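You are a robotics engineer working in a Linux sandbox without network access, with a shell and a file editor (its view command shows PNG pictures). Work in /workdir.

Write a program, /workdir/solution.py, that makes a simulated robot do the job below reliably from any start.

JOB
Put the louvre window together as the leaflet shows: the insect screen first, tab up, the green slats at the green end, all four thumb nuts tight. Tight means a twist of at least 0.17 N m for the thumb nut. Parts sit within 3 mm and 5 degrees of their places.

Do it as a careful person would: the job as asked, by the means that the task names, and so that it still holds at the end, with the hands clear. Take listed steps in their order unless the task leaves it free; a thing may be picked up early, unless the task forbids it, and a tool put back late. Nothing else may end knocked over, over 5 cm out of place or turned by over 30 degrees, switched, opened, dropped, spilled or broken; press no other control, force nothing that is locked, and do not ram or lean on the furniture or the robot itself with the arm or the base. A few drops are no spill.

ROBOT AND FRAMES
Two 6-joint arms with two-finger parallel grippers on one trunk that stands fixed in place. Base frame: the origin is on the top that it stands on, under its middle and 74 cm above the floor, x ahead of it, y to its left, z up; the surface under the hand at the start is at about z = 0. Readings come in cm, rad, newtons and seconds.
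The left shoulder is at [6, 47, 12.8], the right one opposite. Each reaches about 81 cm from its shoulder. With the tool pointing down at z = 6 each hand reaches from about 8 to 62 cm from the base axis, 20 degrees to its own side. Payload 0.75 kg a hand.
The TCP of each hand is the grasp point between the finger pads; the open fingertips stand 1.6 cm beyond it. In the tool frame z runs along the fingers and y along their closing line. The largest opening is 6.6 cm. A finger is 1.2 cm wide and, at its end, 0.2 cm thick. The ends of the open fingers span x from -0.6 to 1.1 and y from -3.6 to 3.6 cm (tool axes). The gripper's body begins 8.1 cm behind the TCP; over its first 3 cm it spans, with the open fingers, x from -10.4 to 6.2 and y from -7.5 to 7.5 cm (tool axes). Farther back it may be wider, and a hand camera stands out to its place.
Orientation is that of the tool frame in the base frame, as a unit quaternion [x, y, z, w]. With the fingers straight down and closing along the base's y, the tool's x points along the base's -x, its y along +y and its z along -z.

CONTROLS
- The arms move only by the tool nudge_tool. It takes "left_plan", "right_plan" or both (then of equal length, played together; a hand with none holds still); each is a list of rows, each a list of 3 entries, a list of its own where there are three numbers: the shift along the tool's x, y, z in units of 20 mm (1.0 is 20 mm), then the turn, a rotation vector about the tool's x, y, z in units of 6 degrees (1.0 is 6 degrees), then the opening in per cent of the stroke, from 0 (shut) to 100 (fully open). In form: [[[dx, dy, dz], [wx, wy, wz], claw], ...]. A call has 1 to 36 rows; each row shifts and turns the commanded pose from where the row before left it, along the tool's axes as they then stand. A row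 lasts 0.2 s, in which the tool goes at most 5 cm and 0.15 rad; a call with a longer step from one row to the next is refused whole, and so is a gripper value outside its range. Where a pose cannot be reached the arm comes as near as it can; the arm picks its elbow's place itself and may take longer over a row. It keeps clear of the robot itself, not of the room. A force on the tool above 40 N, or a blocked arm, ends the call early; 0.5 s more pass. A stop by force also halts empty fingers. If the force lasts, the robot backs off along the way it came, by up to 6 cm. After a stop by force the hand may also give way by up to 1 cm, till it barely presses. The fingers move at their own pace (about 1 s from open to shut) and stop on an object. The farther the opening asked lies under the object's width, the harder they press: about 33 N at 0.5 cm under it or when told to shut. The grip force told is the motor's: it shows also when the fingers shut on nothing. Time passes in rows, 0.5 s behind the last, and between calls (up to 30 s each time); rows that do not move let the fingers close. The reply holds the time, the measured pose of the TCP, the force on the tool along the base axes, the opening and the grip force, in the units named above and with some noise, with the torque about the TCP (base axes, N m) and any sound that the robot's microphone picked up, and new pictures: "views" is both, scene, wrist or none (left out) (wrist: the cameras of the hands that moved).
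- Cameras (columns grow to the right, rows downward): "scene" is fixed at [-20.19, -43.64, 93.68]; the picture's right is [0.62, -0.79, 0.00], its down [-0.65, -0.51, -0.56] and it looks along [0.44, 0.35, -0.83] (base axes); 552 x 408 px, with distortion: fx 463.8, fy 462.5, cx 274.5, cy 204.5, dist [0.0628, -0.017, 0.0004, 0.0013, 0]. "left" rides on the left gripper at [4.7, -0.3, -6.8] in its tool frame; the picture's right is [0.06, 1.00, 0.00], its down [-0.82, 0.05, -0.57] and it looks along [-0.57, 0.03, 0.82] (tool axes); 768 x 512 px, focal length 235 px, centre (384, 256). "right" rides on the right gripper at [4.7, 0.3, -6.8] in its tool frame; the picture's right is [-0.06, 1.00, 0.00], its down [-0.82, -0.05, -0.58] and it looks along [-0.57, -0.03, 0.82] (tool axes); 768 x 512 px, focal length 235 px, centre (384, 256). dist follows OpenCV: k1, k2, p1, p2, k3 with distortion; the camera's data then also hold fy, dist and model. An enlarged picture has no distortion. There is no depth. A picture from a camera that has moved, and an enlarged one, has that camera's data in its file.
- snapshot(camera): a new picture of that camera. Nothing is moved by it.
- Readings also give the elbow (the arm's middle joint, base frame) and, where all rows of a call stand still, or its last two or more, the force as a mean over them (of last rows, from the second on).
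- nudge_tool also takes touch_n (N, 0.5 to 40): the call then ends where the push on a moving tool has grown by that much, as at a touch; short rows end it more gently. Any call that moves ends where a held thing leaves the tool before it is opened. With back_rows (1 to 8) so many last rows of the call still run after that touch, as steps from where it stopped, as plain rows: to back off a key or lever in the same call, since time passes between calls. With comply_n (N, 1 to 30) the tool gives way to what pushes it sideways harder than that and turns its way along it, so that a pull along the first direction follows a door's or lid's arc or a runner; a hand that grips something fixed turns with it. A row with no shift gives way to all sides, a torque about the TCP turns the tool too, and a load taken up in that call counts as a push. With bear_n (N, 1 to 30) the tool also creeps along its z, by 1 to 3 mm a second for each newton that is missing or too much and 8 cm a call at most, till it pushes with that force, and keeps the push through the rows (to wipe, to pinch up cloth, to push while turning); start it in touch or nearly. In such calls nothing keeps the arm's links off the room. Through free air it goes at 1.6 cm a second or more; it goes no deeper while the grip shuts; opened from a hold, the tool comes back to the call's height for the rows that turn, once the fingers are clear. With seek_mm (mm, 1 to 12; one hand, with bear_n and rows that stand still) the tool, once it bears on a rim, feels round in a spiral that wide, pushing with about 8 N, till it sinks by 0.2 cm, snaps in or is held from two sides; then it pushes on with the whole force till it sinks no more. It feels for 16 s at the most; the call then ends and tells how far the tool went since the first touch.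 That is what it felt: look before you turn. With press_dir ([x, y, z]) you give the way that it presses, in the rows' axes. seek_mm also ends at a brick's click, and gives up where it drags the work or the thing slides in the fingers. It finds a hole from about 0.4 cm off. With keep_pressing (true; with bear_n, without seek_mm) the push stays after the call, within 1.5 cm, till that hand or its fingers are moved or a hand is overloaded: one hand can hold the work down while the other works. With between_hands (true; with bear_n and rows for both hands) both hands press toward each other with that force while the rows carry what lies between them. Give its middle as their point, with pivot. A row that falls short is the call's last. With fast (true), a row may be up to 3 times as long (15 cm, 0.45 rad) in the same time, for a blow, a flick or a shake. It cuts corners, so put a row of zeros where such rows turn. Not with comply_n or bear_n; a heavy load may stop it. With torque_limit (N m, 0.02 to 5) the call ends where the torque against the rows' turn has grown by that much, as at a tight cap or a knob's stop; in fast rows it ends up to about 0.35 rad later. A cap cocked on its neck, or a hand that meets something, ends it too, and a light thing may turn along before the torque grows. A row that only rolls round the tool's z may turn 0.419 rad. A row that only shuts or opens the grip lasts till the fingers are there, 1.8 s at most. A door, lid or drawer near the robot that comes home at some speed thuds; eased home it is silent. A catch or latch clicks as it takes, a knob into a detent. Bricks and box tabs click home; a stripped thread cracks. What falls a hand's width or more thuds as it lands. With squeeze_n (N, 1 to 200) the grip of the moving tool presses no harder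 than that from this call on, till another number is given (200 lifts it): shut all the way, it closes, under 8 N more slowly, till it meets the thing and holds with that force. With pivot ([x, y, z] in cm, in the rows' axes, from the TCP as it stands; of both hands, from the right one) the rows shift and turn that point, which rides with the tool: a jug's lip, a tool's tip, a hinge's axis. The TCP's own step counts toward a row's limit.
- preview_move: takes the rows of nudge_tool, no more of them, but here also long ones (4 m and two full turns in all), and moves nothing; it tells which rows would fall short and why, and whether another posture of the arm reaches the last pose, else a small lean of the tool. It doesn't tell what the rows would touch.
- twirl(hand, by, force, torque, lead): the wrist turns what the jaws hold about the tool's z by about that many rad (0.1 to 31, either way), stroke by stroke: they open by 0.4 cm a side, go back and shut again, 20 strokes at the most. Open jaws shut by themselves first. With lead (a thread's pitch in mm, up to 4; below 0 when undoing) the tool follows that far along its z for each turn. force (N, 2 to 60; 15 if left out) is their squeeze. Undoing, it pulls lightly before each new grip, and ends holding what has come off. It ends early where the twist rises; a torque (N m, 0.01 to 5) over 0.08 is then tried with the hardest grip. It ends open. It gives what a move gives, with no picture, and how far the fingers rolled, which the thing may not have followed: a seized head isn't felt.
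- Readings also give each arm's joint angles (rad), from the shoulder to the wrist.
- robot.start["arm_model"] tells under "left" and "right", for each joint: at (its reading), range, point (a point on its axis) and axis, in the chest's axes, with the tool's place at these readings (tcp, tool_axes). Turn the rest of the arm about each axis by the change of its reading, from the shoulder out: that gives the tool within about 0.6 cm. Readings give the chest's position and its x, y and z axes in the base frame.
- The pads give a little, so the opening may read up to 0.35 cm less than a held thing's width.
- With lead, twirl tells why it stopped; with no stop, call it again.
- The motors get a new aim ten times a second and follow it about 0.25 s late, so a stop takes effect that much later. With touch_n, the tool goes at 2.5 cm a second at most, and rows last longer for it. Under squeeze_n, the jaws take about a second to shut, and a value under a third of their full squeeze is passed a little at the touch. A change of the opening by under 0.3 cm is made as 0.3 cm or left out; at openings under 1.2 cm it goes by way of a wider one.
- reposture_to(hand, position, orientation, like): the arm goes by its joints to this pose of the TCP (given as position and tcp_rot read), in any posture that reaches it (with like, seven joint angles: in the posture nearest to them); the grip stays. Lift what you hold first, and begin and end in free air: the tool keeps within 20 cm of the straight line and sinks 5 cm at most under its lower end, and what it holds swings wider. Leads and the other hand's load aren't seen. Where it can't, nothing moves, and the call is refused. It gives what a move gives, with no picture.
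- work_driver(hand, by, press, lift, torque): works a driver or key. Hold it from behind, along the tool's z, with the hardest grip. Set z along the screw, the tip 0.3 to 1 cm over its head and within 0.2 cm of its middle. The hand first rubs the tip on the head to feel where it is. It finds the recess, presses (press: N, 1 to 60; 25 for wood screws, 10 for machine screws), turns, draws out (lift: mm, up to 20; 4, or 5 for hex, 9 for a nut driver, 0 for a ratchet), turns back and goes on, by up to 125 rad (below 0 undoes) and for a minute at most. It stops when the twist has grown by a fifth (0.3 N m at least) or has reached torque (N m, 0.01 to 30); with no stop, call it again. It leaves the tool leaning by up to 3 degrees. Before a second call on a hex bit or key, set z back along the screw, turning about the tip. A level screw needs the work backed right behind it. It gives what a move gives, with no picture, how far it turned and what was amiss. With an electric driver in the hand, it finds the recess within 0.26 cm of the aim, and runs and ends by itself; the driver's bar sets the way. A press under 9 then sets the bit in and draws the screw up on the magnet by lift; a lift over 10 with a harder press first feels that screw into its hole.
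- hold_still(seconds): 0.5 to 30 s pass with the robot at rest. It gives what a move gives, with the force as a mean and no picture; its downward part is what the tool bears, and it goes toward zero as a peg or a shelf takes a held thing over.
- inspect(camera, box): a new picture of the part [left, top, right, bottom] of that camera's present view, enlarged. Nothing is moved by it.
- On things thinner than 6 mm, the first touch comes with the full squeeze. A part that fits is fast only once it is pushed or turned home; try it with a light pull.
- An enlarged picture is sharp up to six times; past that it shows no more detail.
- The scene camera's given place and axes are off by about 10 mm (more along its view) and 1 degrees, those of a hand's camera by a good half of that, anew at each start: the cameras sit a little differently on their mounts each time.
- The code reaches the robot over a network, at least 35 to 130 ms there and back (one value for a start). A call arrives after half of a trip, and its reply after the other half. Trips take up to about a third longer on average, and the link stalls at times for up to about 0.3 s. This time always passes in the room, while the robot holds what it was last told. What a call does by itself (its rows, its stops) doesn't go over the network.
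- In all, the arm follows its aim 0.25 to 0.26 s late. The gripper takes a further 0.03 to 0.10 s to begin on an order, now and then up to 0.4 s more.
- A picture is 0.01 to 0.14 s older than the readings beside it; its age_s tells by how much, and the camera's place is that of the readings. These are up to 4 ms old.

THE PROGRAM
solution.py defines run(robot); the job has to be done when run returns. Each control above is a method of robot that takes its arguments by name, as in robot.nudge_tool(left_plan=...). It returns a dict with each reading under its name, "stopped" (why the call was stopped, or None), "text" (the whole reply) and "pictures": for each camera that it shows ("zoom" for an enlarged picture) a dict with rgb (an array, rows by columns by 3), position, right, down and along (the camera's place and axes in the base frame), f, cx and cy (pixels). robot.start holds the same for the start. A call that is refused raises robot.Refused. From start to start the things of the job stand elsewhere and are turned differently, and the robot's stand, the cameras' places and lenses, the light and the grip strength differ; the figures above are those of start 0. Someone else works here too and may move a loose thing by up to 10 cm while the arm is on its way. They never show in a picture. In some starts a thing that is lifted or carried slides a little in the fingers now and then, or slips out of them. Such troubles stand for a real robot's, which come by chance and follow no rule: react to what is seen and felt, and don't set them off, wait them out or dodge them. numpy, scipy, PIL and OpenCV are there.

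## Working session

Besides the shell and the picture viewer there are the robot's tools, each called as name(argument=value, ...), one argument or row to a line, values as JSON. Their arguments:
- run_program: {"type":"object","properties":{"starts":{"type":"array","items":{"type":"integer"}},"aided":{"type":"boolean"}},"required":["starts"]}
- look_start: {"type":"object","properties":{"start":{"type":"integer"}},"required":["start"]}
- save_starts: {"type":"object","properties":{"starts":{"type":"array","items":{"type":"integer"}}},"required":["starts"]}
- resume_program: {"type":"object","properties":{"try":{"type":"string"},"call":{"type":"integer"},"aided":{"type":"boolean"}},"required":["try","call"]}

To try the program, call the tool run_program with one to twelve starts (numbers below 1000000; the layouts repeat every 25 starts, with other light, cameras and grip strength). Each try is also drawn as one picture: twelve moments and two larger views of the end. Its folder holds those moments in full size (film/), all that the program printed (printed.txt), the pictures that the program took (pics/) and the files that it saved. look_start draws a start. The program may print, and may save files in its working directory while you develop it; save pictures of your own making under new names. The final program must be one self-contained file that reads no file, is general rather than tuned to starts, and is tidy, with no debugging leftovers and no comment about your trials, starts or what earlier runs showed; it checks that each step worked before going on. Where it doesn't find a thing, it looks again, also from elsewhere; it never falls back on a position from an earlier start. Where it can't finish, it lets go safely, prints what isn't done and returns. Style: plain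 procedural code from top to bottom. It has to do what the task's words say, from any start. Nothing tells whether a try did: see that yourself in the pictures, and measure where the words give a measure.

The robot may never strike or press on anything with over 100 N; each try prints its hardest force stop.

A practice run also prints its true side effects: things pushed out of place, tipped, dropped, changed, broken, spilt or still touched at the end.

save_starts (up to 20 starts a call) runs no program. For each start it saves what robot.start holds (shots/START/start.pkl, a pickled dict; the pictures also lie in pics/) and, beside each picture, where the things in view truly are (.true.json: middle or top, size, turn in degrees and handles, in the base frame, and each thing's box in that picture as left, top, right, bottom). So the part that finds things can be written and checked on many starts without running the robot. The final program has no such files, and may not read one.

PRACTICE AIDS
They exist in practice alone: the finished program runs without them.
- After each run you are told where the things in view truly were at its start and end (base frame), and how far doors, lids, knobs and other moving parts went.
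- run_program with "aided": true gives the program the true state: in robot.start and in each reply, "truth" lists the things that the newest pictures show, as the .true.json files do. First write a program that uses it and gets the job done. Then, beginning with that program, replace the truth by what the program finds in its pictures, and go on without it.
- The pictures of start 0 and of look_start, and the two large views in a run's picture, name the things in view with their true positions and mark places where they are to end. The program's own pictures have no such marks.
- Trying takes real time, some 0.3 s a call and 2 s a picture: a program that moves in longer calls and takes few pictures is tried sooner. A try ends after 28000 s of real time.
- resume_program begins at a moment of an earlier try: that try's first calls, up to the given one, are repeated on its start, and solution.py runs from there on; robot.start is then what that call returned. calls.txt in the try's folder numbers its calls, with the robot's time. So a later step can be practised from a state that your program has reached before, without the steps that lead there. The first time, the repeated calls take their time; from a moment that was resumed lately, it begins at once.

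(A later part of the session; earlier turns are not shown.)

```bash
cd /workdir && ls && wc -l src/* && cat src/g_steps.py
```

```text
__pycache__
build.py
dev0.py
devkit.py
dv.py
e1.py
e2.py
e3.py
e4.py
e5.py
e6.py
e7.py
ed.py
fing.pkl
geo0.py
geo1.py
kin.py
kin2.py
mk12.py
mont.py
pics
r9.sh
rp.py
runs
shots
solution.py
src
src_bak1
src_bak2
src_bak3
src_bak4
st1.py
start0
t.py
t1.py
t10.py
t2.py
t3.py
t4.py
t5.py
t6.py
t7.py
t8.py
t9.py
t_finger.py
t_finger2.py
t_finger3.py
t_off.py
t_search.py
t_shapes.py
tab.py
v
x1.py
x10.py
x11.py
x12.py
x13.py
x14.py
x15.py
x16.py
x17.py
x18.py
x2.py
x3.py
x4.py
x5.py
x6.py
x7.py
x8.py
x9.py
xdrop.py
   61 src/a_base.py
  187 src/b_shapes.py
  286 src/c_vision.py
  260 src/d_arms.py
  152 src/e_seeing.py
  309 src/f_handling.py
  424 src/g_steps.py
   88 src/h_run.py
 1767 total


# ---------------------------------------------------------------- the steps of the leaflet

def facing(T, yaw):
    """This pose or its half turn, whichever points more nearly this way."""
    return T if abs(wrap(yaw_of(T) - yaw)) <= np.pi / 2 else T @ flat(0, 0, np.pi)


def fit_screen(left, right, frame, screen, again):
    screen["place"] = inv(frame["T"]) @ facing(frame["T"], 0) @ pose(EZ * LEDGE_H)
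    corners, heading = np.array([(x, y, 0) for x, y in oblong(SCREEN_L, SCREEN_W)]), yaw_of(screen["place"])
    if not right["held"]:
        if again:
            locate(right, screen, [frame], [frame["T"] @ screen["place"]])
        else:
            find(right, screen, 90 * DEG, [frame])
        screen["T"] = facing(screen["T"], yaw_of(frame["T"] @ screen["place"]))
        if in_place(frame, screen, inv(frame["T"]) @ screen["T"], corners):
            return
        grasp = upright(0, 0, TIPS + 0.85, 90 * DEG)
        lift(right, screen, take(right, screen, grasp, 3.5, 2 * TAB_HALF[0], [frame], 0 if again else 4))
    bring(right, frame, flat(0, 0, heading, STUD_TOP + 1.5))
    watch(left, frame["T"][:3, 3] + EZ * 6, -70 * DEG, 42 * DEG, 35)
    relate(frame, screen, right, left)
    enter(right, frame, left, flat(0, 0, heading, FRAME_H), EY, corners)
    enter(right, frame, left, flat(0, 0, heading, RAIL_H), EX, corners, guided=True)
    leave(right, frame, left, corners, 3.0)


def survey_rack(left, frame):
    """Finds the board with the slats; gives it with its slats in the order of fitting, the green ones first."""
    slats = [{"kind": "slat", "mix": ANY, "number": number} for number in range(6)]
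    rack = {"kind": "rack", "shape": rack_shape(slats), "T": flat(*frame["T"][:2, 3] + (0, 24), -90 * DEG)}
    for yaw in (-45, -20, -65):
        view = find(left, rack, yaw * DEG, [frame])
        tops = [apply(rack["seen"] @ slot(k), np.linspace((-7.5, 0, SLAT[2] - 0.5), (7.5, 0, SLAT[2] - 0.5))) for k in range(6)]
        greens = np.array([tint(view, points) @ (-1, 1, 0) for points in tops])
        order = np.argsort(-greens)
        dev_log("greens", greens) #DEV
        if np.isfinite(greens).all() and greens[order[1]] - greens[order[2]] > 0.12:
            rack["slats"] = [slats[k] for k in [*sorted(order[:2]), *sorted(order[2:])]]
            for k, slat in enumerate(rack["slats"]):
                mix = GREEN if k < 2 else ANY
                slat.update(mix=mix, shape=slat_shape(mix), place=groove(k))
            return rack
    raise RuntimeError("the green slats cannot be told from the white ones")


def groove(k, out=0.0):
    """The pose in the frame of a slat in the k-th groove from the green end, drawn out by so much."""
    return pose(GROOVE_END - k * GROOVE_PITCH * EX - out * GROOVE_DOWN, np.column_stack([EY, -GROOVE_UP, -GROOVE_DOWN]))


def turn_frame(left, right, frame, rack, again):
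    """Slides the frame round till its grooves slope away from the left arm, which can then reach into them."""
    edge = apply(rack["T"], [(x, y, 0) for x, y in oblong(*BOARD_HALF)])[:, 1].min()
    goal = flat(25, min(edge - FRAME_L - 1.8, -4), -90 * DEG)
    side = -np.sign(frame["T"][1, 1] + 0.3 * frame["T"][0, 1])
    grip = take(right, frame, upright(0, side * STUD_Y, FRAME_H - 0.4, np.pi), 5.5, FRAME_W - LINER_IN)
    stages = [right["tool"] @ grip, goal]
    if gap(*stages)[1] > 20 * DEG:
        stages[1:1] = [flat(25, edge - 22, yaw) for yaw in (yaw_of(frame["T"]), yaw_of(goal))]
    else:
        stages[1] = goal @ flat(0, 0, 0.6 * yaw_of(inv(frame["T"]) @ goal))      # the frame lags in the fingers
    follow(right, [T @ inv(grip) for A, B in zip(stages, stages[1:]) for T in straight(A, B, 1.0)], free=False)
    let_go(right, 5.5)
    back_off(right, 7)
    frame["T"] = goal
    find(right, frame, 55 * DEG)
    dev_log("turned", frame["T"][:2, 3], yaw_of(frame["T"]) / DEG, "goal", goal[:2, 3]) #DEV
    if gap(frame["T"], goal)[0] > 1.5 or gap(frame["T"], goal)[1] > 8 * DEG:
        raise RuntimeError("the frame could not be turned")


def slat_grasp():
    return upright(-2.3, 0, SLAT[2] - 1.4, 0)


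def locate_slat(left, frame, rack, slat):
    """Finds a slat that may have fallen; gives it also in the axes of one that lies flat."""
    home = rack["T"] @ slot(slat["number"])
    last, first = slat.get("T", home) @ inv(LYING), slat.get("taken from", home) @ inv(LYING)
    lying = {"kind": "slat", "shape": placed(slat["shape"], LYING), "T": last, "taken from": first}
    locate(left, lying, [rack, frame], [T @ inv(LYING) for T in (home, frame["T"] @ slat["place"])])
    slat["T"] = facing(right_way_up(lying["T"] @ LYING, SLAT[2]), yaw_of(home))
    return lying


def take_leaning_slat(left, slat, neighbour):
    """Squeezes a slat upright against the neighbour that it leans on, and takes it where it then stands higher."""
    along, foot = (inv(neighbour) @ slat["T"])[:2, 3]

    def tool(across, z):
        return neighbour @ upright(along, np.sign(foot) * across, z - SLOT_FOOT + TIPS, 0)

    widths = np.linspace(min(abs(foot) + 1.5, STROKE), 1.4, 9)
    left["opening"] = widths[0] / STROKE * 100
    travel(left, tool(widths[0] / 2 - 0.7, 8))
    settle(left, tool(widths[0] / 2 - 0.7, BOARD_H), -EZ, np.zeros((1, 3)), (0.3, 0.15, 0.1), 3)
    for width in widths[1:]:
        left["opening"] = width / STROKE * 100
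        move(left, tool(width / 2 - 0.7, BOARD_H + 0.05), step=0.2, free=False)
        dev_log("  squeeze", left["width"], (left["tool"] - tool(width / 2 - 0.7, BOARD_H))[:3, 3], DEV["reply"]["left_ft_force"], DEV["reply"]["left_gripper_force"]) #DEV
    dev_draw(look(left), [], [], "sq") #DEV
    move(left, tool(0.1, SLOT_FOOT + SLAT[2] + 0.25), tool(0.35, SLOT_FOOT + SLAT[2] + 0.25), step=0.5)
    if not shut_on(left, 2 * SLAT[1]):
        raise RuntimeError("a leaning slat could not be gripped")
    lift(left, slat, inv(tool(0, left["tool"][2, 3] - TIPS)) @ neighbour @ pose((along, 0, BOARD_H - SLOT_FOOT)))


def take_lying_slat(left, rack, lying, others):
    """Takes a slat by its long edges. On the board, where its neighbours leave the fingers no room, the fingertips
    first drag it lengthwise till its end is clear."""
    lying["T"] = facing(lying["T"], bearing(left, lying["T"][:3, 3]))
    slope, (along, _, height) = lying["T"][2, 1], (inv(facing(rack["T"], yaw_of(lying["T"]))) @ lying["T"])[:3, 3]
    grasp = upright(0, np.clip(slope, -0.2, 0.2), TIPS + 0.4 + 0.5 * abs(slope), 0)
    if height > BOARD_H + 1:
        grasp = upright(0, 0, TIPS - 0.4, 0)
    elif height > BOARD_H - 0.4 and lying["T"][2, 2] > 0.99:
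        grasp, left["opening"] = upright(-4.5, 0, TIPS - 0.9, 0), 60.0
        pressing, pull = lying["T"] @ upright(0, 0, TIPS + 0.6, 90 * DEG), -lying["T"][:3, 0] * (7 + along)
        travel(left, pressing)
        send(left, still_rows(left, 8), bear_n=3)
        dev_log("  bearing", (inv(pressing) @ left["tool"])[:3, 3], DEV["reply"]["left_ft_force"]) #DEV
        follow(left, straight(left["tool"], shifted(left["tool"], pull), 0.4), free=False, bear_n=3)
        dev_log("  dragged", (inv(pressing) @ left["tool"])[:3, 3], DEV["reply"]["left_ft_force"]) #DEV
        lying["T"] = shifted(lying["T"], pull)
    return take(left, lying, grasp, STROKE, SLAT[2], others, 0, by_edges=True)


def change_grip(left, right, slat):
    """The right hand holds the slat by its end and stands it up, while the left one takes it anew by its faces."""
    meeting, standing = flat(28, 12, -90 * DEG, 24) @ pose(R=turn(-EY * 30 * DEG)), pose(-EZ * SLAT[2] / 2)
    if left["held"]:
        travel(left, meeting @ (LYING if left["width"] > 2 else standing) @ inv(left["grip"]))
        hand_over(left, right, upright(SLAT[0] - 0.6, 0, SLAT[2] / 2, np.pi, 90 * DEG), 2 * SLAT[1])
    move(right, meeting @ standing @ inv(right["grip"]))
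    hand_over(right, left, slat_grasp(), 2 * SLAT[1])
    slat["badly held"] = False
    park(right)


def recover_slat(left, rack, slat, lying, standing, others):
    """Gets a slat into the left hand, whether it stands, leans on one of those that stand, or lies."""
    top, slat["badly held"] = apply(slat["T"], EZ * SLAT[2]), True
    props = [T for T in (rack["T"] @ slot(other["number"]) for other in standing) if abs(apply(inv(T), top)[1]) < 1.2]
    if props and top[2] > BOARD_H + 1.2 and slat["T"][2, 3] < BOARD_H + 1:
        take_leaning_slat(left, slat, props[0])
    elif slat["T"][2, 2] > np.cos(40 * DEG):
        slat["badly held"] = False
        lift(left, slat, take(left, slat, slat_grasp(), 2.4, 2 * SLAT[1], others, 0))
    else:
        lift(left, slat, take_lying_slat(left, rack, lying, others) @ LYING)


def fit_slat(left, right, frame, rack, k, again):
    slat, ends = rack["slats"][k], np.array([(e * SLAT[0], 0, 0) for e in (1, -1)])
    if not again:
        rack["shape"], stand = rack_shape(rack["slats"][k:]), slot(slat["number"])
        lift(left, slat, take(left, rack, stand @ slat_grasp(), 2.4, 2 * SLAT[1], [frame]) @ stand)
    elif not left["held"] and not right["held"]:
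        rack["shape"] = rack_shape(rack["slats"][k + 1:])
        find(left, rack, -60 * DEG, [frame])
        lying = locate_slat(left, frame, rack, slat)
        if in_place(frame, slat, inv(frame["T"]) @ slat["T"], ends + EZ * SLAT[2]):
            return
        recover_slat(left, rack, slat, lying, rack["slats"][k + 1:], [rack, frame])
    if slat.get("badly held"):
        change_grip(left, right, slat)
    bring(left, frame, groove(k, 9))
    watch(right, apply(frame["T"], groove(k, 8.6)[:3, 3] + EZ * 2), 110 * DEG, (50 if k < 5 else 38) * DEG, 24)
    relate(frame, slat, left, right)
    mouth = (FRAME_H - GROOVE_END[2]) / np.sin(GROOVE_SLOPE)
    enter(left, frame, right, groove(k, mouth), EX, ends, bias=(0, 0.12, 0))
    leave(left, frame, right, ends + EZ * SLAT[2], 1.5)


def fit_strip(left, right, frame, strip, side, again):
    strip["place"], flush = [flat(0, side * STUD_Y, np.pi, z) for z in (FRAME_H, STUD_TOP)]
    holes = np.array([(e * STUD_X, 0, 0) for e in (1, -1)])
    if not right["held"]:
        if again:
            locate(right, strip, [frame], [frame["T"] @ strip["place"]])
        else:
            find(right, strip, 45 * DEG, [frame])
        if in_place(frame, strip, facing(inv(frame["T"]) @ strip["T"], np.pi), holes):
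            return
        strip["T"] = facing(strip["T"], 30 * DEG)
        grasp = upright(-2.2, 0, TIPS + (0.05 if strip["T"][2, 3] > 0.9 else 0.3), 0)
        lift(right, strip, take(right, strip, grasp, 4.0, 2 * STRIP[1], (), 0 if again else 4))
    bring(right, frame, flush @ pose(EZ * 2))
    watch(left, apply(frame["T"], (-2, side * STUD_Y, STUD_TOP)), (-50 if side > 0 else -115) * DEG, 42 * DEG, 28)
    relate(frame, strip, right, left)
    enter(right, frame, left, flush, EX, holes, aside=(-0.1, 0.1, 0))
    leave(right, frame, left, holes, 4.0)
    park(left)


def by_distance(arms, point):
    return sorted(arms, key=lambda arm: np.linalg.norm(point - arm["shoulder"]))


def overlook(arms, centre, dip, distance):
    """A view of this place from the hand that is nearer to it; the other one makes room."""
    arm, idle = by_distance(arms, centre)
    park(idle)
    watch(arm, centre, bearing(arm, centre), dip, distance)
    return look(arm)[0]


def nuts_in_sight(view, centre, others, ways):
    """The loose nuts round a place, on the table, the board or a cover strip; the nearest comes first. The ways
    in which they may lie are given as quarter turns from upright."""
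    found, nuts = [], []
    for z in (0, BOARD_H, SEAT):
        for turns in ways:
            kind, form = ("wheel", wheel_shape()) if turns == 1 else ("nut", nut_shape(turns == 2))
            model = {"kind": kind, "shape": form, "T": flat(*centre[:2], 0, z), "turns": turns}
            found += [(share - 0.04 * turns, dict(model, T=T)) for T, _, share in sightings(view, model, others, 20)
                      if z == 0 or inside(T[:3, 3] - EZ * 0.3, others)]
    for share, nut in sorted(found, key=lambda item: -item[0]):
        dev_log("  nut", share, nut["T"][:3, 3], "OVER" if nut["turns"] else "") #DEV
        if all(gap(nut["T"], other["T"])[0] > 2 for other in nuts):
            nuts.append(nut)
    return sorted(nuts, key=lambda nut: np.linalg.norm(nut["T"][:3, 3] - centre))


def find_nuts(arms, frame, rack, places):
    """Looks at these places, round the board and round the frame till it sees a loose nut, last for one on its rim;
    gives it and its neighbours."""
    around = [rack["T"][:3, 3] + (x, y, 0) for x, y in ((3, 15), (20, 8), (-16, 8), (-8, 17), (13, 17), (-22, -2), (20, -3))]
    around += [frame["T"][:3, 3] + (x, y, 0) for x, y in ((-14, 0), (0, -19), (16, -6))]
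    for ways in ((0, 2), (1,)):
        for centre in np.maximum([*places, *around], (8, -60, 0)) * (1, 1, 0):
            for nut in nuts_in_sight(overlook(arms, centre, 72 * DEG, 32), centre, [frame, rack], ways):
                place = nut["T"][:3, 3]
                nuts = nuts_in_sight(overlook(arms, place, 52 * DEG, 22), place, [frame, rack], ways)
                if nuts and np.linalg.norm(nuts[0]["T"][:3, 3] - place) < 3:
                    return nuts
    raise RuntimeError("a thumb nut was not found")


def nut_grasp(yaw, lean=0.0, height=0.95):
    return upright(0, 0, height, yaw, lean) @ pose(-EZ)


def nut_approach(arm, frame, rack, nuts):
    """How to turn and lean the hand over the first nut so that it has room; it leans only where it must."""
    T = nuts[0]["T"]
    blocks = [(frame, (FRAME_L, FRAME_W, STUD_TOP)), (rack, (*BOARD_HALF, BOARD_H))]
    blocks = [(thing["T"], size) for thing, size in blocks if not inside(T[:3, 3] - EZ * 0.3, [thing]) or T[2, 3] < 1]
    blocks += [(other["T"], (NUT_R, NUT_R, NUT_H)) for other in nuts[1:]]
    hand = [(x, y, z) for z, ends, half in HAND for x in ends for y in np.linspace(-half, half, 5)]

    def worth(way):
        tool, room = T @ nut_grasp(*way), 1.5
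        for place, size in blocks:
            beyond = np.abs(apply(inv(place) @ tool, hand)) - size
            room = min(room, (np.linalg.norm(np.maximum(beyond, 0), axis=1) + np.minimum(beyond.max(1), 0)).min())
        strain = 20 * sum(gap(in_reach(arm, tool), tool)) + 0.3 * abs(way[0] - ahead)
        return room - strain - (way[1] != 0) - abs(way[1])

    ahead = wrap(bearing(arm, T[:3, 3]) - yaw_of(T))
    yaws = [np.pi * round(ahead / np.pi)] if nuts[0]["turns"] == 1 else ahead + np.arange(-90, 91, 15) * DEG
    return max(((yaw, lean * DEG) for yaw in yaws for lean in range(-24, 25, 8)), key=worth)


def turn_nut_over(arm, nut, stand):
    """Rolls a nut that stands between the open fingers from its top onto its rim, and from there onto its hub."""
    for middle, grip_height, next_middle in ((0.6, 0.9, NUT_R), (NUT_R, NUT_R, 0.98))[-nut["turns"]:]:
        grasp, rest = stand @ nut_grasp(0, -37 * DEG, grip_height), stand @ pose(EZ * next_middle, turn(-EY * 85 * DEG))
        move(arm, shifted(arm["tool"], EZ), shifted(grasp, EZ))
        settle(arm, grasp, -EZ, EZ[None], (0.15, 0.2, 0.15), 4)
        if not shut_on(arm, 2 * NUT_R):
            raise RuntimeError("a thumb nut could not be turned over")
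        hold(arm, nut, inv(arm["tool"]) @ stand @ pose(EZ * middle))
        move(arm, shifted(arm["tool"], EZ * 1.2), shifted(rest @ inv(arm["grip"]), EZ * 1.2))
        set_down(arm, rest, 4.4)


def fetch_nut(arms, frame, rack, nut, stud):
    """Takes a loose nut from straight above, unless one sits on the stud already. One that has fallen over, or that
    the hand has to lean for, is first stood in the open: on the board, or where the screen lay."""
    places = [nut[key][:3, 3] for key in ("T", "taken from") if key in nut]
    for _ in range(4):
        nuts = find_nuts(arms, frame, rack, places)
        nut.update(nuts[0])
        if np.linalg.norm(apply(inv(frame["T"]), nut["T"][:3, 3])[:2] - stud) < 1:
            return
        arm = by_distance(arms, nut["T"][:3, 3])[0]
        yaw, lean = nut_approach(arm, frame, rack, nuts)
        dev_log("approach", nut["T"][:3, 3], yaw / DEG, lean / DEG) #DEV
        lift(arm, nut, take(arm, nut, nut_grasp(yaw, lean), 4.0, 2 * NUT_R, [frame, rack]))
        if not lean and not nut["turns"]:
            return
        dev_log("NOTE to the board", nut["taken from"][:2, 3], lean / DEG, nut["turns"]) #DEV
        stand = flat(*rack["T"][:2, 3], 0, BOARD_H) if arm["side"] > 0 else flat(*frame["T"][:2, 3] + (8, -22), 0)
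        travel(arm, shifted(stand @ flat(0, 0, -yaw) @ inv(arm["grip"]), EZ * 2))
        set_down(arm, stand @ flat(0, 0, -yaw), 4.4)
        if nut["turns"]:
            turn_nut_over(arm, nut, stand)
        back_off(arm, 5)
        places = [stand[:3, 3]]
    raise RuntimeError("no thumb nut could be taken upright")


def nut_place(arm, frame, stud, z):
    """The pose in the frame of the held nut over a point, with the hand's camera looking along the frame."""
    turned = flat(0, 0, 0 if arm["side"] > 0 else np.pi) @ upright(0, 0, 0, 0) @ arm["grip"]
    return flat(*stud, yaw_of(turned), z)


def pass_nut(left, right, frame, nut):
    """The left hand sets its nut down on a cover strip, where the right hand takes it."""
    nut["place"] = nut_place(left, frame, (-4, -STUD_Y), SEAT)
    bring(left, frame, nut["place"] @ pose(EZ * 3))
    watch_nut(right, frame, nut)
    relate(frame, nut, left, right)
    set_down(left, frame["seen"] @ nut["place"], 4.0)
    back_off(left, 4)
    park(left)
    nut["T"] = flat(*(frame["T"] @ nut["place"])[:2, 3], 0, SEAT)
    lift(right, nut, take(right, nut, nut_grasp(90 * DEG), 4.0, 2 * NUT_R, [frame], 3))


def watch_nut(watcher, frame, nut):
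    target = apply(frame["T"], nut["place"][:3, 3])
    watch(watcher, target, np.arctan2(target[1] - 48 * watcher["side"], target[0] - 27), 28 * DEG, 27)


def start_nut(arm, frame, watcher, stud):
    """Presses the held nut lightly onto the pointed tip of its stud; gives the height of its base."""
    nut = arm["held"]
    nut["place"], flush = [nut_place(arm, frame, stud, z) for z in (SEAT, STUD_TOP)]
    bring(arm, frame, flush @ pose(EZ * 3))
    watch_nut(watcher, frame, nut)
    relate(frame, nut, arm, watcher)
    for change in ((0, 0), (0, 0), (0.1, 0), (-0.1, 0), (0, 0.1), (0, -0.1)):
        aim = flush @ pose((*change, 0))
        settle(arm, tool_for(arm, frame, aim @ pose(EZ * 0.4)), -EZ, arm["grip"][None, :3, 3], (0.07, 0.07, 0.3), 6)
        move(arm, tool_for(arm, frame, aim @ pose(-EZ * 0.4)), step=0.15, free=False)
        offset = (inv(flush) @ relate(frame, nut, arm, watcher))[:3, 3]
        dev_log("started", offset, DEV["reply"][arm["name"] + "_ft_force"]) #DEV
        if np.hypot(*offset[:2]) < 0.22 and offset[2] < -0.09:
            return frame["seen"][2, 3] + STUD_TOP - 0.2
        move(arm, shifted(arm["tool"], EZ * 1.5), step=0.5, free=False)
        relate(frame, nut, arm, watcher)
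    raise RuntimeError("a nut does not go onto its stud")


def regrip_nut(arm, base, angle):
    """Opens, rolls back to this angle and grips the nut again, whose base is at that height. An odd number of
    quarter turns between two grips keeps the hand centred on it."""
    centre = np.append(arm["tool"][:2, 3], base + TIPS + 0.6)
    let_go(arm, 4.8)
    roll(arm, angle)
    if np.abs(arm["tool"][:3, 3] - centre).max() > 0.2:
        settle(arm, pose(centre, arm["tool"][:3, :3]), -0.5 * EZ, np.zeros((1, 3)), (0.15, 0.15, 0.2), 4)
    return shut_on(arm, 2 * NUT_R)


def resume_nut(arm, frame, watcher, nut, stud):
    """Grips a nut anew that sits on its stud; gives the height of its base."""
    frame["seen"], nut["place"], arm["opening"] = frame["T"], flat(*stud, 0, SEAT), 70.0
    nut["T"] = frame["T"] @ nut["place"] @ pose(EZ * 0.3)
    travel(arm, upright(*nut["T"][:2, 3], SEAT + 5, bearing(arm, nut["T"][:3, 3])))
    watch_nut(watcher, frame, nut)
    base = frame["seen"][2, 3] + max(relate(frame, nut, arm, watcher)[2, 3], SEAT)
    around = pose((*nut["T"][:2, 3], base + TIPS + 0.6), arm["tool"][:3, :3])
    settle(arm, around, -EZ, np.zeros((1, 3)), (0.15, 0.15, 0.2), 4)
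    if not shut_on(arm, 2 * NUT_R):
        raise RuntimeError("a thumb nut could not be gripped")
    return base


def tighten(arm, frame, base):
    """Screws the nut down stroke by stroke from this height; gives the twist that it takes in the end."""
    sense, torque = np.sign(arm["axis"][5] @ arm["home"][:3, 2]), arm["name"] + "_torque"
    seat, arm["held"] = frame["seen"][2, 3] + SEAT, None
    for stroke in range(14):
        start = arm["q"][5]
        reply = roll(arm, 2.3 * sense, 0.2, torque_limit=0.14)
        base = max(base - abs(arm["q"][5] - start) * PITCH, seat)
        dev_log("stroke", arm["tool"][:3, 3], arm["q"][5], arm["width"], reply[arm["name"] + "_ft_force"], reply[torque]) #DEV
        if reply["stopped"] or reply[torque][2] > TIGHT:
            break
        if not regrip_nut(arm, base, -2.3 * sense):
            return 0.0
        if stroke < 1:
            move(arm, shifted(arm["tool"], -EZ * 0.15), free=False)
    twists = []
    for _ in range(4):
        for _ in range(2):
            twists.append(roll(arm, arm["aim"][5] + 0.2 * sense, 0.1)[torque][2])
            dev_log("twist", twists, arm["tool"][:3, 3], arm["q"][5], arm["width"]) #DEV
            if twists[-1] > 1.75 * TIGHT:
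                return twists[-1]
        if not regrip_nut(arm, base, arm["q"][5] - np.copysign(np.pi / 2, arm["q"][5])):
            break
    return max(twists)


def fit_nut(left, right, frame, rack, nut, stud, again):
    if not left["held"] and not right["held"]:
        fetch_nut((left, right), frame, rack, nut, stud)
    arm, watcher = by_distance((left, right), apply(frame["T"], (*stud, 0)))
    if right["held"]:
        arm, watcher = right, left
    elif left["held"] and arm is right:
        pass_nut(left, right, frame, nut)
    base = start_nut(arm, frame, watcher, stud) if arm["held"] else resume_nut(arm, frame, watcher, nut, stud)
    twist_reached = tighten(arm, frame, base)
    let_go(arm, 4.0)
    nut["T"] = flat(*arm["tool"][:2, 3], 0, frame["seen"][2, 3] + SEAT)
    frame["seen"] = shifted(frame["seen"], (nut["T"] - frame["seen"] @ nut["place"])[:3, 3])
    back_off(arm, 3)
    place = relate(frame, nut, arm, watcher)
    dev_log("nut done", twist_reached, (place - nut["place"])[:3, 3]) #DEV
    if twist_reached < 1.35 * TIGHT or gap(place, nut["place"])[0] > 0.3:
        raise RuntimeError("a thumb nut is not tight")
    build_in(frame, nut)
    frame["T"] = flat(*frame["seen"][:2, 3], yaw_of(frame["seen"]))
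    park(right)
```

```bash
cd /workdir && cat src/f_handling.py src/h_run.py
```

```text
# ---------------------------------------------------------------- finding and handling parts

LEAST_SHARE = {"frame": 0.48, "screen": 0.55, "rack": 0.55, "slat": 0.55, "strip": 0.7, "nut": 0.55, "wheel": 0.65}
REPEATS = {"frame": GROOVE_PITCH * EX, "rack": SLOT_PITCH * EY, "strip": 2 * EX}      # shifts that look much alike


def build_in(frame, part):
    """Makes a part one with the frame: its edges take the place of those that it covers."""
    frame["parts"].append(part)
    if part["kind"] in ("slat", "strip"):
        rows, (low, high) = frame["shape"]["edges"], part["shape"]["boxes"][0]
        local = apply(inv(part["place"]), rows[:, :3])
        clear = ((local < low - 0.12) | (local > high + 0.12)).any(1)
        own = placed(part["shape"], part["place"])["edges"][::2]
        frame["shape"] = dict(frame["shape"], edges=np.vstack([rows[clear], own]))


def sightings(view, thing, others, radius):
    """All level things of this kind round its last place, nearest first: (pose, pose as this hand meets it, match)."""
    kind, reach = thing["kind"], int(np.clip(1.3 * view["f"] / gap(view["T"], thing["T"])[0], 10, 28))
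    yaws = [0.0] if kind == "nut" else yaw_of(thing["T"]) + np.arange(-90, 90, 4) * DEG
    guesses = search(view, thing, radius, yaws, 5) if radius else []
    fits = [best_fit(view, thing, [guess], others, reach=reach) for guess in [thing["T"], *guesses]]
    if radius and kind in REPEATS:
        best = max(fits, key=lambda item: merit(item[0]))[1]
        fits += [best_fit(view, thing, [best @ pose(k * REPEATS[kind])], others) for k in (-2, -1, 1, 2)]
    least = max(20, 0.55 * len(visible_edges(view, thing, [thing, *others])[0]))
    size, found = np.abs(thing["shape"]["edges"][:, :2]).max(0), []
    if radius < 20 or thing["kind"] != "nut": dev_log("spot", thing["kind"], least, [(result[0], result[1], T[:2, 3], yaw_of(T) / DEG) for result, T, _ in sorted(fits, key=lambda item: -merit(item[0]))[:3]]) #DEV
    for (share, count), T, camera in sorted(fits, key=lambda item: -merit(item[0])):
        apart = all((np.abs(inv(other) @ T)[:2, 3] > 1.8 * size).any() for other, _, _ in found)
        free = kind == "frame" or not radius or not inside(T[:3, 3] + EZ * 0.7, others)
        if share > LEAST_SHARE[kind] - (0 if radius else 0.12) and count > least and apart and free:
            found.append((T, view["T"] @ inv(camera) @ T, share))
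    if radius < 20 or thing["kind"] != "nut" or (found and thing["T"][2, 3] < 1): dev_draw([view], [dict(thing, T=seen) for _, seen, _ in found], others) #DEV
    return sorted(found, key=lambda item: gap(item[0], thing["T"])[0])


def spot(view, thing, others, radius):
    """Places a thing by this view: at the nearest of its good matches within the radius."""
    found = sightings(view, thing, others, radius)
    good = [item for item in found if item[2] > max(share for _, _, share in found) - 0.2]
    if good:
        thing["T"], thing["seen"], _ = good[0]
    return bool(good)


def watch(arm, target, yaw, dip, distance):
    """Takes an empty hand to where its camera has the target in full view."""
    arm["opening"] = 100.0
    travel(arm, in_reach(arm, viewpoint(target, yaw, dip, distance)), 18)


def find(arm, thing, yaw, others=()):
    """Looks for a thing from above where it is expected, and then from other places round about."""
    centre = thing["T"][:3, 3]
    for shift, swing in (((0, 0, 0), 0), ((0, 0, 0), 40), ((-6, 8, 0), 0), ((-6, -8, 0), 25), ((7, 0, 0), 0)):
        watch(arm, centre + shift, yaw + arm["side"] * swing * DEG, 68 * DEG, 30)
        view = look(arm)[0]
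        if spot(view, thing, others, 22):
            return view
    raise RuntimeError(f"the {thing['kind']} was not found")


def right_way_up(T, height):
    """The pose of a part that is the same both ways up, with its z pointing upward."""
    return T if T[2, 2] > 0 else T @ pose(EZ * height, turn(EX * np.pi))


def fit_freely(views, thing, guess, others):
    """Fits a thing that may lie any way to these views; gives the result and its pose."""
    eyes, trial = [dict(view) for view in views], dict(thing, T=guess)
    for reach, play in ((12, 1.0), (6, 0.5)):
        freedoms = [freedom([trial], trial["T"], 0.7 * play, np.array([10, 4, 3]) * DEG * play)]
        freedoms += [freedom([eye], eye["tool"], 0.1 * play, 0.2 * DEG * play) for eye in eyes]
        result = fit(eyes, [trial], freedoms, others, reach)[0]
    face = apply(trial["T"], [(x, y, 0.2) for x in range(-7, 8) for y in (-2, -1, 0, 1, 2)])
    square = [eye for eye in eyes if abs(unit(eye["T"][:3, 3] - trial["T"][:3, 3]) @ trial["T"][:3, 2]) > 0.3]
    wood = thing["kind"] == "slat" and any(tint(eye, face) @ (1, 0, -1) > 0.28 for eye in square)
    dev_log("  locate", result, trial["T"][:3, 3], rotvec(trial["T"][:3, :3]) / DEG, "wood" * wood) #DEV
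    return (0.0, 0) if wood or result[1] < 50 else result, trial["T"]


def locate(arm, thing, others, guesses=()):
    """Finds how a part lies, level or not, that may have fallen between where it was taken and where it was last."""
    first, last = thing.get("taken from", thing["T"])[:3, 3], thing["T"][:3, 3]
    thickness = thing["shape"]["boxes"][0, 1, 2]
    for place in (last, first, (first + last) / 2 + EX * 6, (first + last) / 2 - EX * 6):
        centre, views = np.append(place[:2], 2.0), []
        for swing in (-35, 35):
            watch(arm, centre, bearing(arm, centre) + swing * DEG, 62 * DEG, 30)
            views += look(arm)
        near = [T for T in (*guesses, *search_fallen(views, thing, others, centre, 12)) if gap(T, pose(centre))[0] < 20]
        fits = [((0.0, 0), thing["T"])] + [fit_freely(views, thing, T, others) for T in near]
        result, T = max(fits, key=lambda item: merit(item[0]))
        dev_draw(views, [dict(thing, T=T)], others, "loc") #DEV
        if result[0] > max(LEAST_SHARE[thing["kind"]], 0.66):
            T = right_way_up(T, thickness)
            thing["T"] = flat(*apply(T, EZ * thickness)[:2], yaw_of(T)) if T[2, 3] < 0.3 and T[2, 2] > 0.9 else T
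            dev_log("NOTE located", thing["kind"], result, T[:3, 3], rotvec(T[:3, :3]) / DEG) #DEV
            return
    raise RuntimeError(f"the {thing['kind']} was not found")


def stray(A, B, points):
    """How far these points lie apart in the two poses, at most, along each axis of the second."""
    return np.abs(apply(inv(B) @ A, points) - points).max(0)


def settle(arm, goal, onward, points, tolerance, tries):
    """Brings the tool to rest with these points of it near their goal. As the joints stick, each try backs every
    joint off a little and lets it come in the way that it will go on."""
    q, behind = joints_for(arm, goal), joints_for(arm, shifted(goal, -onward))
    if q is None or behind is None:
        raise RuntimeError(f"the {arm['name']} hand cannot reach {goal[:3, 3].round(1)}")
    behind = behind + 0.008 * np.sign(behind - q)
    approach = [true_pose(arm, q + (behind - q) * share) for share in (1, 0.65, 0.35, 0.15, 0.05, 0)]
    for k in range(tries):
        follow(arm, straight(arm["tool"], approach[0]) + approach, rest=2)
        dev_log("  settle", stray(arm["tool"], goal, points), (arm["q"] - q) * 1000) #DEV
        if (stray(arm["tool"], goal, points) < np.array(tolerance) * (1 + 0.1 * k)).all():
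            break
    relax(arm)


def shut_on(arm, thickness, squeeze=200):
    """Shuts the fingers; tells whether they hold something of this thickness."""
    set_grip(arm, 0, squeeze_n=squeeze)
    dev_log("  width", arm["width"]) #DEV
    return max(thickness - 0.35, 0.4 * thickness) < arm["width"] < thickness + 0.15


def take(arm, thing, grasp, opening, thickness, others=(), radius=4, by_edges=False):
    """Grips a thing at a pose given in its own axes, checking on the way that it still lies there; a thin one is
    taken gently by its edges, with the fingertips past them or on what it lies on. Gives its pose in the tool's axes."""
    tips = np.array([(0, side * opening / 2, TIPS) for side in (1, -1)])
    for _ in range(4):
        before, arm["opening"] = thing["T"], opening / STROKE * 100
        travel(arm, thing["T"] @ grasp @ pose(-EZ * 5))
        if not spot(look(arm)[0], thing, others, radius) or gap(before, thing["T"])[0] > 3:
            raise RuntimeError(f"the {thing['kind']} is no longer where it was")
        if gap(before, thing["T"])[0] > 1.5:
            continue
        settle(arm, thing["seen"] @ grasp, (thing["seen"] @ grasp)[:3, 2], tips, (0.1, 0.15, 0.12), 4)
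        before = thing["T"]
        there = spot(look(arm)[0], thing, others, 0) and gap(before, thing["T"])[0] < 0.4
        if there and gap(arm["tool"], thing["seen"] @ grasp)[0] < 0.7:
            dev_log("gripped", thing["kind"], (inv(thing["seen"] @ grasp) @ arm["tool"])[:3, 3]) #DEV
            for width in (opening, thickness + 0.2) if by_edges and grasp[2, 3] > TIPS else ():
                set_grip(arm, width)
                send(arm, still_rows(arm, 8), bear_n=4)
                dev_log("  pressed", (inv(thing["seen"] @ grasp) @ arm["tool"])[:3, 3], DEV["reply"][arm["name"] + "_ft_force"]) #DEV
            if shut_on(arm, thickness, 15 if by_edges else 200):
                grip = inv(arm["tool"]) @ thing["seen"]
                return shifted(grip, EY * (inv(grasp) - grip)[1, 3])
            set_grip(arm, opening)
        dev_log("NOTE take again", thing["kind"], there, gap(arm["tool"], thing["seen"] @ grasp)) #DEV
        back_off(arm, 5)
    raise RuntimeError(f"the {thing['kind']} could not be gripped")


def back_off(arm, distance):
    move(arm, in_reach(arm, arm["tool"] @ pose(-EZ * distance)), step=1, free=False)


def hold(arm, part, grip):
    arm.update({"held": part, "grip": grip, "held width": arm["width"]})


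def lift(arm, part, grip):
    hold(arm, part, grip)
    part["taken from"] = arm["tool"] @ grip
    move(arm, shifted(arm["tool"], EZ * 2.5), step=0.6, free=False)


def set_down(arm, T, opening):
    """Lowers the held part till it rests at this pose, and lets go."""
    goal = T @ inv(arm["grip"])
    settle(arm, shifted(goal, EZ * 0.4), -EZ, arm["grip"][None, :3, 3], (0.2, 0.2, 0.3), 3)
    move(arm, shifted(goal, -EZ * 0.15), step=0.3, free=False)
    let_go(arm, opening)


def put_back(arm):
    """Lowers the held part to where it was taken from, feeling to both sides for a slot on the way."""
    goal = arm["held"]["taken from"] @ inv(arm["grip"])
    settle(arm, shifted(goal, EZ * 1.6), -EZ, arm["grip"][None, :3, 3], (0.1, 0.07, 0.3), 4)
    feeling = [shifted(goal, EZ * z + goal[:3, 1] * aside) for z, aside in ((1.1, 0), (1, 0.4), (0.9, -0.4), (0.7, 0), (0, 0))]
    move(arm, *feeling, step=0.2, free=False)
    dev_log("put back", (arm["tool"] - goal)[:3, 3], DEV["reply"][arm["name"] + "_ft_force"]) #DEV
    let_go(arm, min(arm["width"] + 1.5, STROKE))
    back_off(arm, 6)


def hand_over(giver, taker, grasp, thickness):
    """The other hand takes the held part in the air, at a pose given in the part's own axes."""
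    part, taker["opening"] = giver["held"], 55.0
    goal = part["T"] @ grasp
    travel(taker, goal @ pose(-EZ * 7))
    settle(taker, goal, goal[:3, 2], np.zeros((1, 3)), (0.2, 0.15, 0.2), 3)
    if not shut_on(taker, thickness):
        raise RuntimeError(f"the {part['kind']} could not be handed over")
    grip = inv(taker["tool"]) @ part["T"]
    let_go(giver, min(giver["width"] + 2, STROKE))
    hold(taker, part, shifted(grip, EY * (inv(grasp) - grip)[1, 3]))
    back_off(giver, 7)


def relate(frame, part, arm, watcher):
    """Looks from both hands how the part lies in the frame, and how in the fingers if it is held."""
    views, about, best = look(arm, watcher), arm["tool"] if arm["held"] else part["T"], None
    for slip, swing in ((1, 0), (3, 0), (2, 10), (2, -10)):
        local, eyes = dict(frame, T=frame["seen"]), [dict(view) for view in views]
        trial = dict(part, T=about @ pose(R=turn(EY * swing * DEG)) @ inv(about) @ part["T"])
        for reach, play, loose in ((10 + 5 * slip, 1.0, slip), (5, 0.5, 0.5)):
            freedoms = [freedom([local], local["T"], np.array([0.3, 0.3, 0.15]) * play, np.array([0.4, 0.4, 1]) * DEG * play),
                        freedom([trial], about, np.array([0.3, 0.1, 0.3]) * loose, np.array([1, 3, 1]) * DEG * loose),
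                        freedom(eyes[1:], eyes[1]["tool"], 0.3 * play, 0.6 * DEG * play)]
            results = fit(eyes, [local, trial], freedoms, (), reach)
        rel = inv(local["T"]) @ trial["T"] #DEV
        if slip < 2: dev_draw(eyes, [local, trial]) #DEV
        dev_log("relate", part["kind"], results, "off place", (inv(part["place"]) @ rel)[:3, 3], rotvec((inv(part["place"]) @ rel)[:3, :3]) / DEG, "grip", (inv(arm["tool"]) @ trial["T"])[:3, 3], rotvec((inv(trial["T"]) @ part["T"])[:3, :3]) / DEG, "frame", local["T"][:3, 3], rotvec(local["T"][:3, :3]) / DEG) #DEV
        if results[0][0] > 0.42 and results[1][0] > (best[0] + 0.03 if best else 0.47):
            best = (results[1][0], local["T"], trial["T"])
        if best and best[0] > max(LEAST_SHARE[part["kind"]], 0.6) + 0.1:
            break
    if not best:
        raise RuntimeError(f"the {part['kind']} is not where it should be")
    _, frame["seen"], part["T"] = best
    if arm["held"]:
        slid = inv(arm["grip"]) @ inv(arm["tool"]) @ part["T"] #DEV
        if gap(arm["grip"], inv(arm["tool"]) @ part["T"])[0] > 0.6 or (part["kind"] != "nut" and gap(arm["grip"], inv(arm["tool"]) @ part["T"])[1] > 5 * DEG): dev_log("NOTE slid", part["kind"], slid[:3, 3], rotvec(slid[:3, :3]) / DEG) #DEV
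        arm["grip"] = inv(arm["tool"]) @ part["T"]
    return inv(frame["seen"]) @ part["T"]


def tool_for(arm, frame, place):
    """The tool pose that puts the held part at this place in the frame."""
    return frame["seen"] @ place @ inv(arm["grip"])


def bring(arm, frame, place):
    """Carries the held part to hang at a place over the frame."""
    frame["seen"] = frame["T"]
    low = min(apply(arm["held"]["T"], arm["held"]["shape"]["edges"][:, :3])[:, 2]) - arm["tool"][2, 3]
    travel(arm, in_reach(arm, tool_for(arm, frame, place)), STUD_TOP + 2.5 - low)


def enter(arm, frame, watcher, flush, across, corners, aside=(0.3, -0.35, -0.25), bias=(0, 0, 0), guided=False):
    """Works the held part into an opening that it barely fits, from the place where it is flush with the rim:
    one end dips in, is drawn against its wall, and then the other end follows."""
    def stage(near, far, shift):
        tilt = np.cross(EZ, across) * (far - near) / np.ptp(corners @ across)
        return tool_for(arm, frame, flush @ pose(shift - EZ * (near + far) / 2, turn(tilt)))

    onward, part = -(frame["seen"] @ flush)[:3, 2], arm["held"]
    for change in (0, 0, 0.1, -0.1, 0.15, -0.15):
        first, second, third = np.outer(aside, across) + bias + change * np.cross(EZ, across)
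        if guided:
            move(arm, stage(-0.6, -1.5, first), step=0.5, free=False)
        else:
            settle(arm, stage(-0.6, -1.8, first), onward, apply(arm["grip"], corners), (0.15, 0.15, 0.35), 4)
        dipping = [stage(0.8, -0.5, first), stage(0.8, -0.5, second)]
        for deep, way_in in ((1.0, dipping), (1.6, [])):
            move(arm, *way_in, stage(deep, deep, third), step=0.5, free=False)
            depths = -apply(inv(flush) @ relate(frame, part, arm, watcher), corners)[:, 2]
            dev_log("entered", part["kind"], depths, DEV["reply"][arm["name"] + "_ft_force"]) #DEV
            if depths.min() > 0.4:
                return
            if depths.min() < 0.15:
                break
        move(arm, shifted(arm["tool"], -1.8 * onward), step=0.5, free=False)
        relate(frame, part, arm, watcher)
    raise RuntimeError(f"the {part['kind']} does not go into the frame")


def let_go(arm, opening):
    relax(arm)
    arm["held"] = None
    set_grip(arm, opening)


def in_place(frame, part, place, corners):
    """Counts the part as built in if this pose in the frame is its place."""
    dev_log("left", part["kind"], stray(place, part["place"], corners)) #DEV
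    if (stray(place, part["place"], corners) < (0.8, 0.8, 0.35)).all():
        if part["kind"] == "strip":
            part["place"] = flat(*place[:2, 3], yaw_of(place), FRAME_H)
        build_in(frame, part)
        return True
    return False


def leave(arm, frame, watcher, corners, opening):
    """Takes the held part the rest of the way to its place, lets go and checks that it lies there."""
    part = arm["held"]
    for push in (0, 0.2, 0.4):
        move(arm, tool_for(arm, frame, part["place"] @ pose(-EZ * push)), step=0.7, free=False)
        let_go(arm, opening)
        move(arm, shifted(arm["tool"], 6 * (frame["seen"] @ part["place"])[:3, 2]), step=1)
        if in_place(frame, part, relate(frame, part, arm, watcher), corners):
            return
        move(arm, part["T"] @ inv(arm["grip"]), step=1)
        if not shut_on(arm, arm["held width"] + 0.15):
            break
        hold(arm, part, inv(arm["tool"]) @ part["T"])
    raise RuntimeError(f"the {part['kind']} does not go home")


# ---------------------------------------------------------------- the job

def stand_clear(arms):
    """Draws both hands back from the work and parks them; what they hold they keep."""
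    for arm in sorted(arms, key=lambda hand: hand["held"] is not None):
        if not arm["held"]:
            set_grip(arm, min(arm["width"] + 1.5, STROKE))
        if arm["tool"][2, 3] < 15 or arm["other"]["held"]:
            back_off(arm, 7)
        park(arm)


def persist(step, left, right, frame, *things):
    """Does a step; where it goes wrong, looks where the frame is and begins it anew."""
    for tries in range(6):
        try:
            if tries:
                stand_clear((left, right))
                looker = left if right["held"] else right
                find(looker, frame, -looker["side"] * 55 * DEG)
                park(looker)
            return step(left, right, frame, *things, again=tries > 0)
        except RuntimeError as trouble:
            last = trouble
            dev_log("NOTE retry", trouble) #DEV
    raise last


def give_up(arms):
    """Puts what the hands hold back where it was taken, and parks them."""
    stand_clear(arms)
    for arm in arms:
        if arm["held"]:
            travel(arm, shifted(arm["held"]["taken from"] @ inv(arm["grip"]), EZ * 3))
            put_back(arm)
            park(arm)


def run(robot):
    left, right = arms = wake(robot)
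    frame = {"kind": "frame", "shape": frame_shape(), "T": flat(31, -5, 0), "parts": []}
    undone = ["the insect screen", "the slats", "the cover strips", "the thumb nuts"]
    cell = {"arms": arms, "frame": frame} #DEV
    try:
        calibrate(arms, frame)
        dev_save("cal", cell) #DEV
        rack = survey_rack(left, frame)
        cell["rack"] = rack #DEV
        park(left)

        screen = {"kind": "screen", "shape": screen_shape(), "T": flat(*frame["T"][:2, 3] - (0, 23), 0)}
        persist(fit_screen, left, right, frame, screen)
        park(left)
        undone.pop(0)
        dev_save("screen", cell) #DEV

        persist(turn_frame, left, right, frame, rack)
        park(right)
        for k in range(6):
            dev_save(f"slat{k}", cell) #DEV
            persist(fit_slat, left, right, frame, rack, k)
        park(left)
        undone.pop(0)

        for side in (1, -1):
            dev_save(f"strip{side}", cell) #DEV
            strip = {"kind": "strip", "shape": strip_shape(), "T": flat(36, frame["T"][1, 3] - 36, 0, STRIP_REST)}
            persist(fit_strip, left, right, frame, strip, side)
        park(right)
        undone.pop(0)

        rack["shape"] = rack_shape([])
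        for stud in ((-STUD_X, STUD_Y), (STUD_X, -STUD_Y), (STUD_X, STUD_Y), (-STUD_X, -STUD_Y)):
            dev_save(f"nut{len(frame['parts']) - 9}", cell) #DEV
            persist(fit_nut, left, right, frame, rack, {}, stud)
        undone.pop(0)
        park(left)
        print("The louvre window is together.")
    except (RuntimeError, robot.Refused) as trouble:
        print(f"Stopped, as {trouble}. Not done: {', '.join(undone) or 'parking the hands'}.")
        dev_log("FAILED", trouble) #DEV
        try:
            give_up(arms)
        except (RuntimeError, robot.Refused) as trouble:
            print(f"The hands could not be cleared, as {trouble}.")
    dev_summary() #DEV
```

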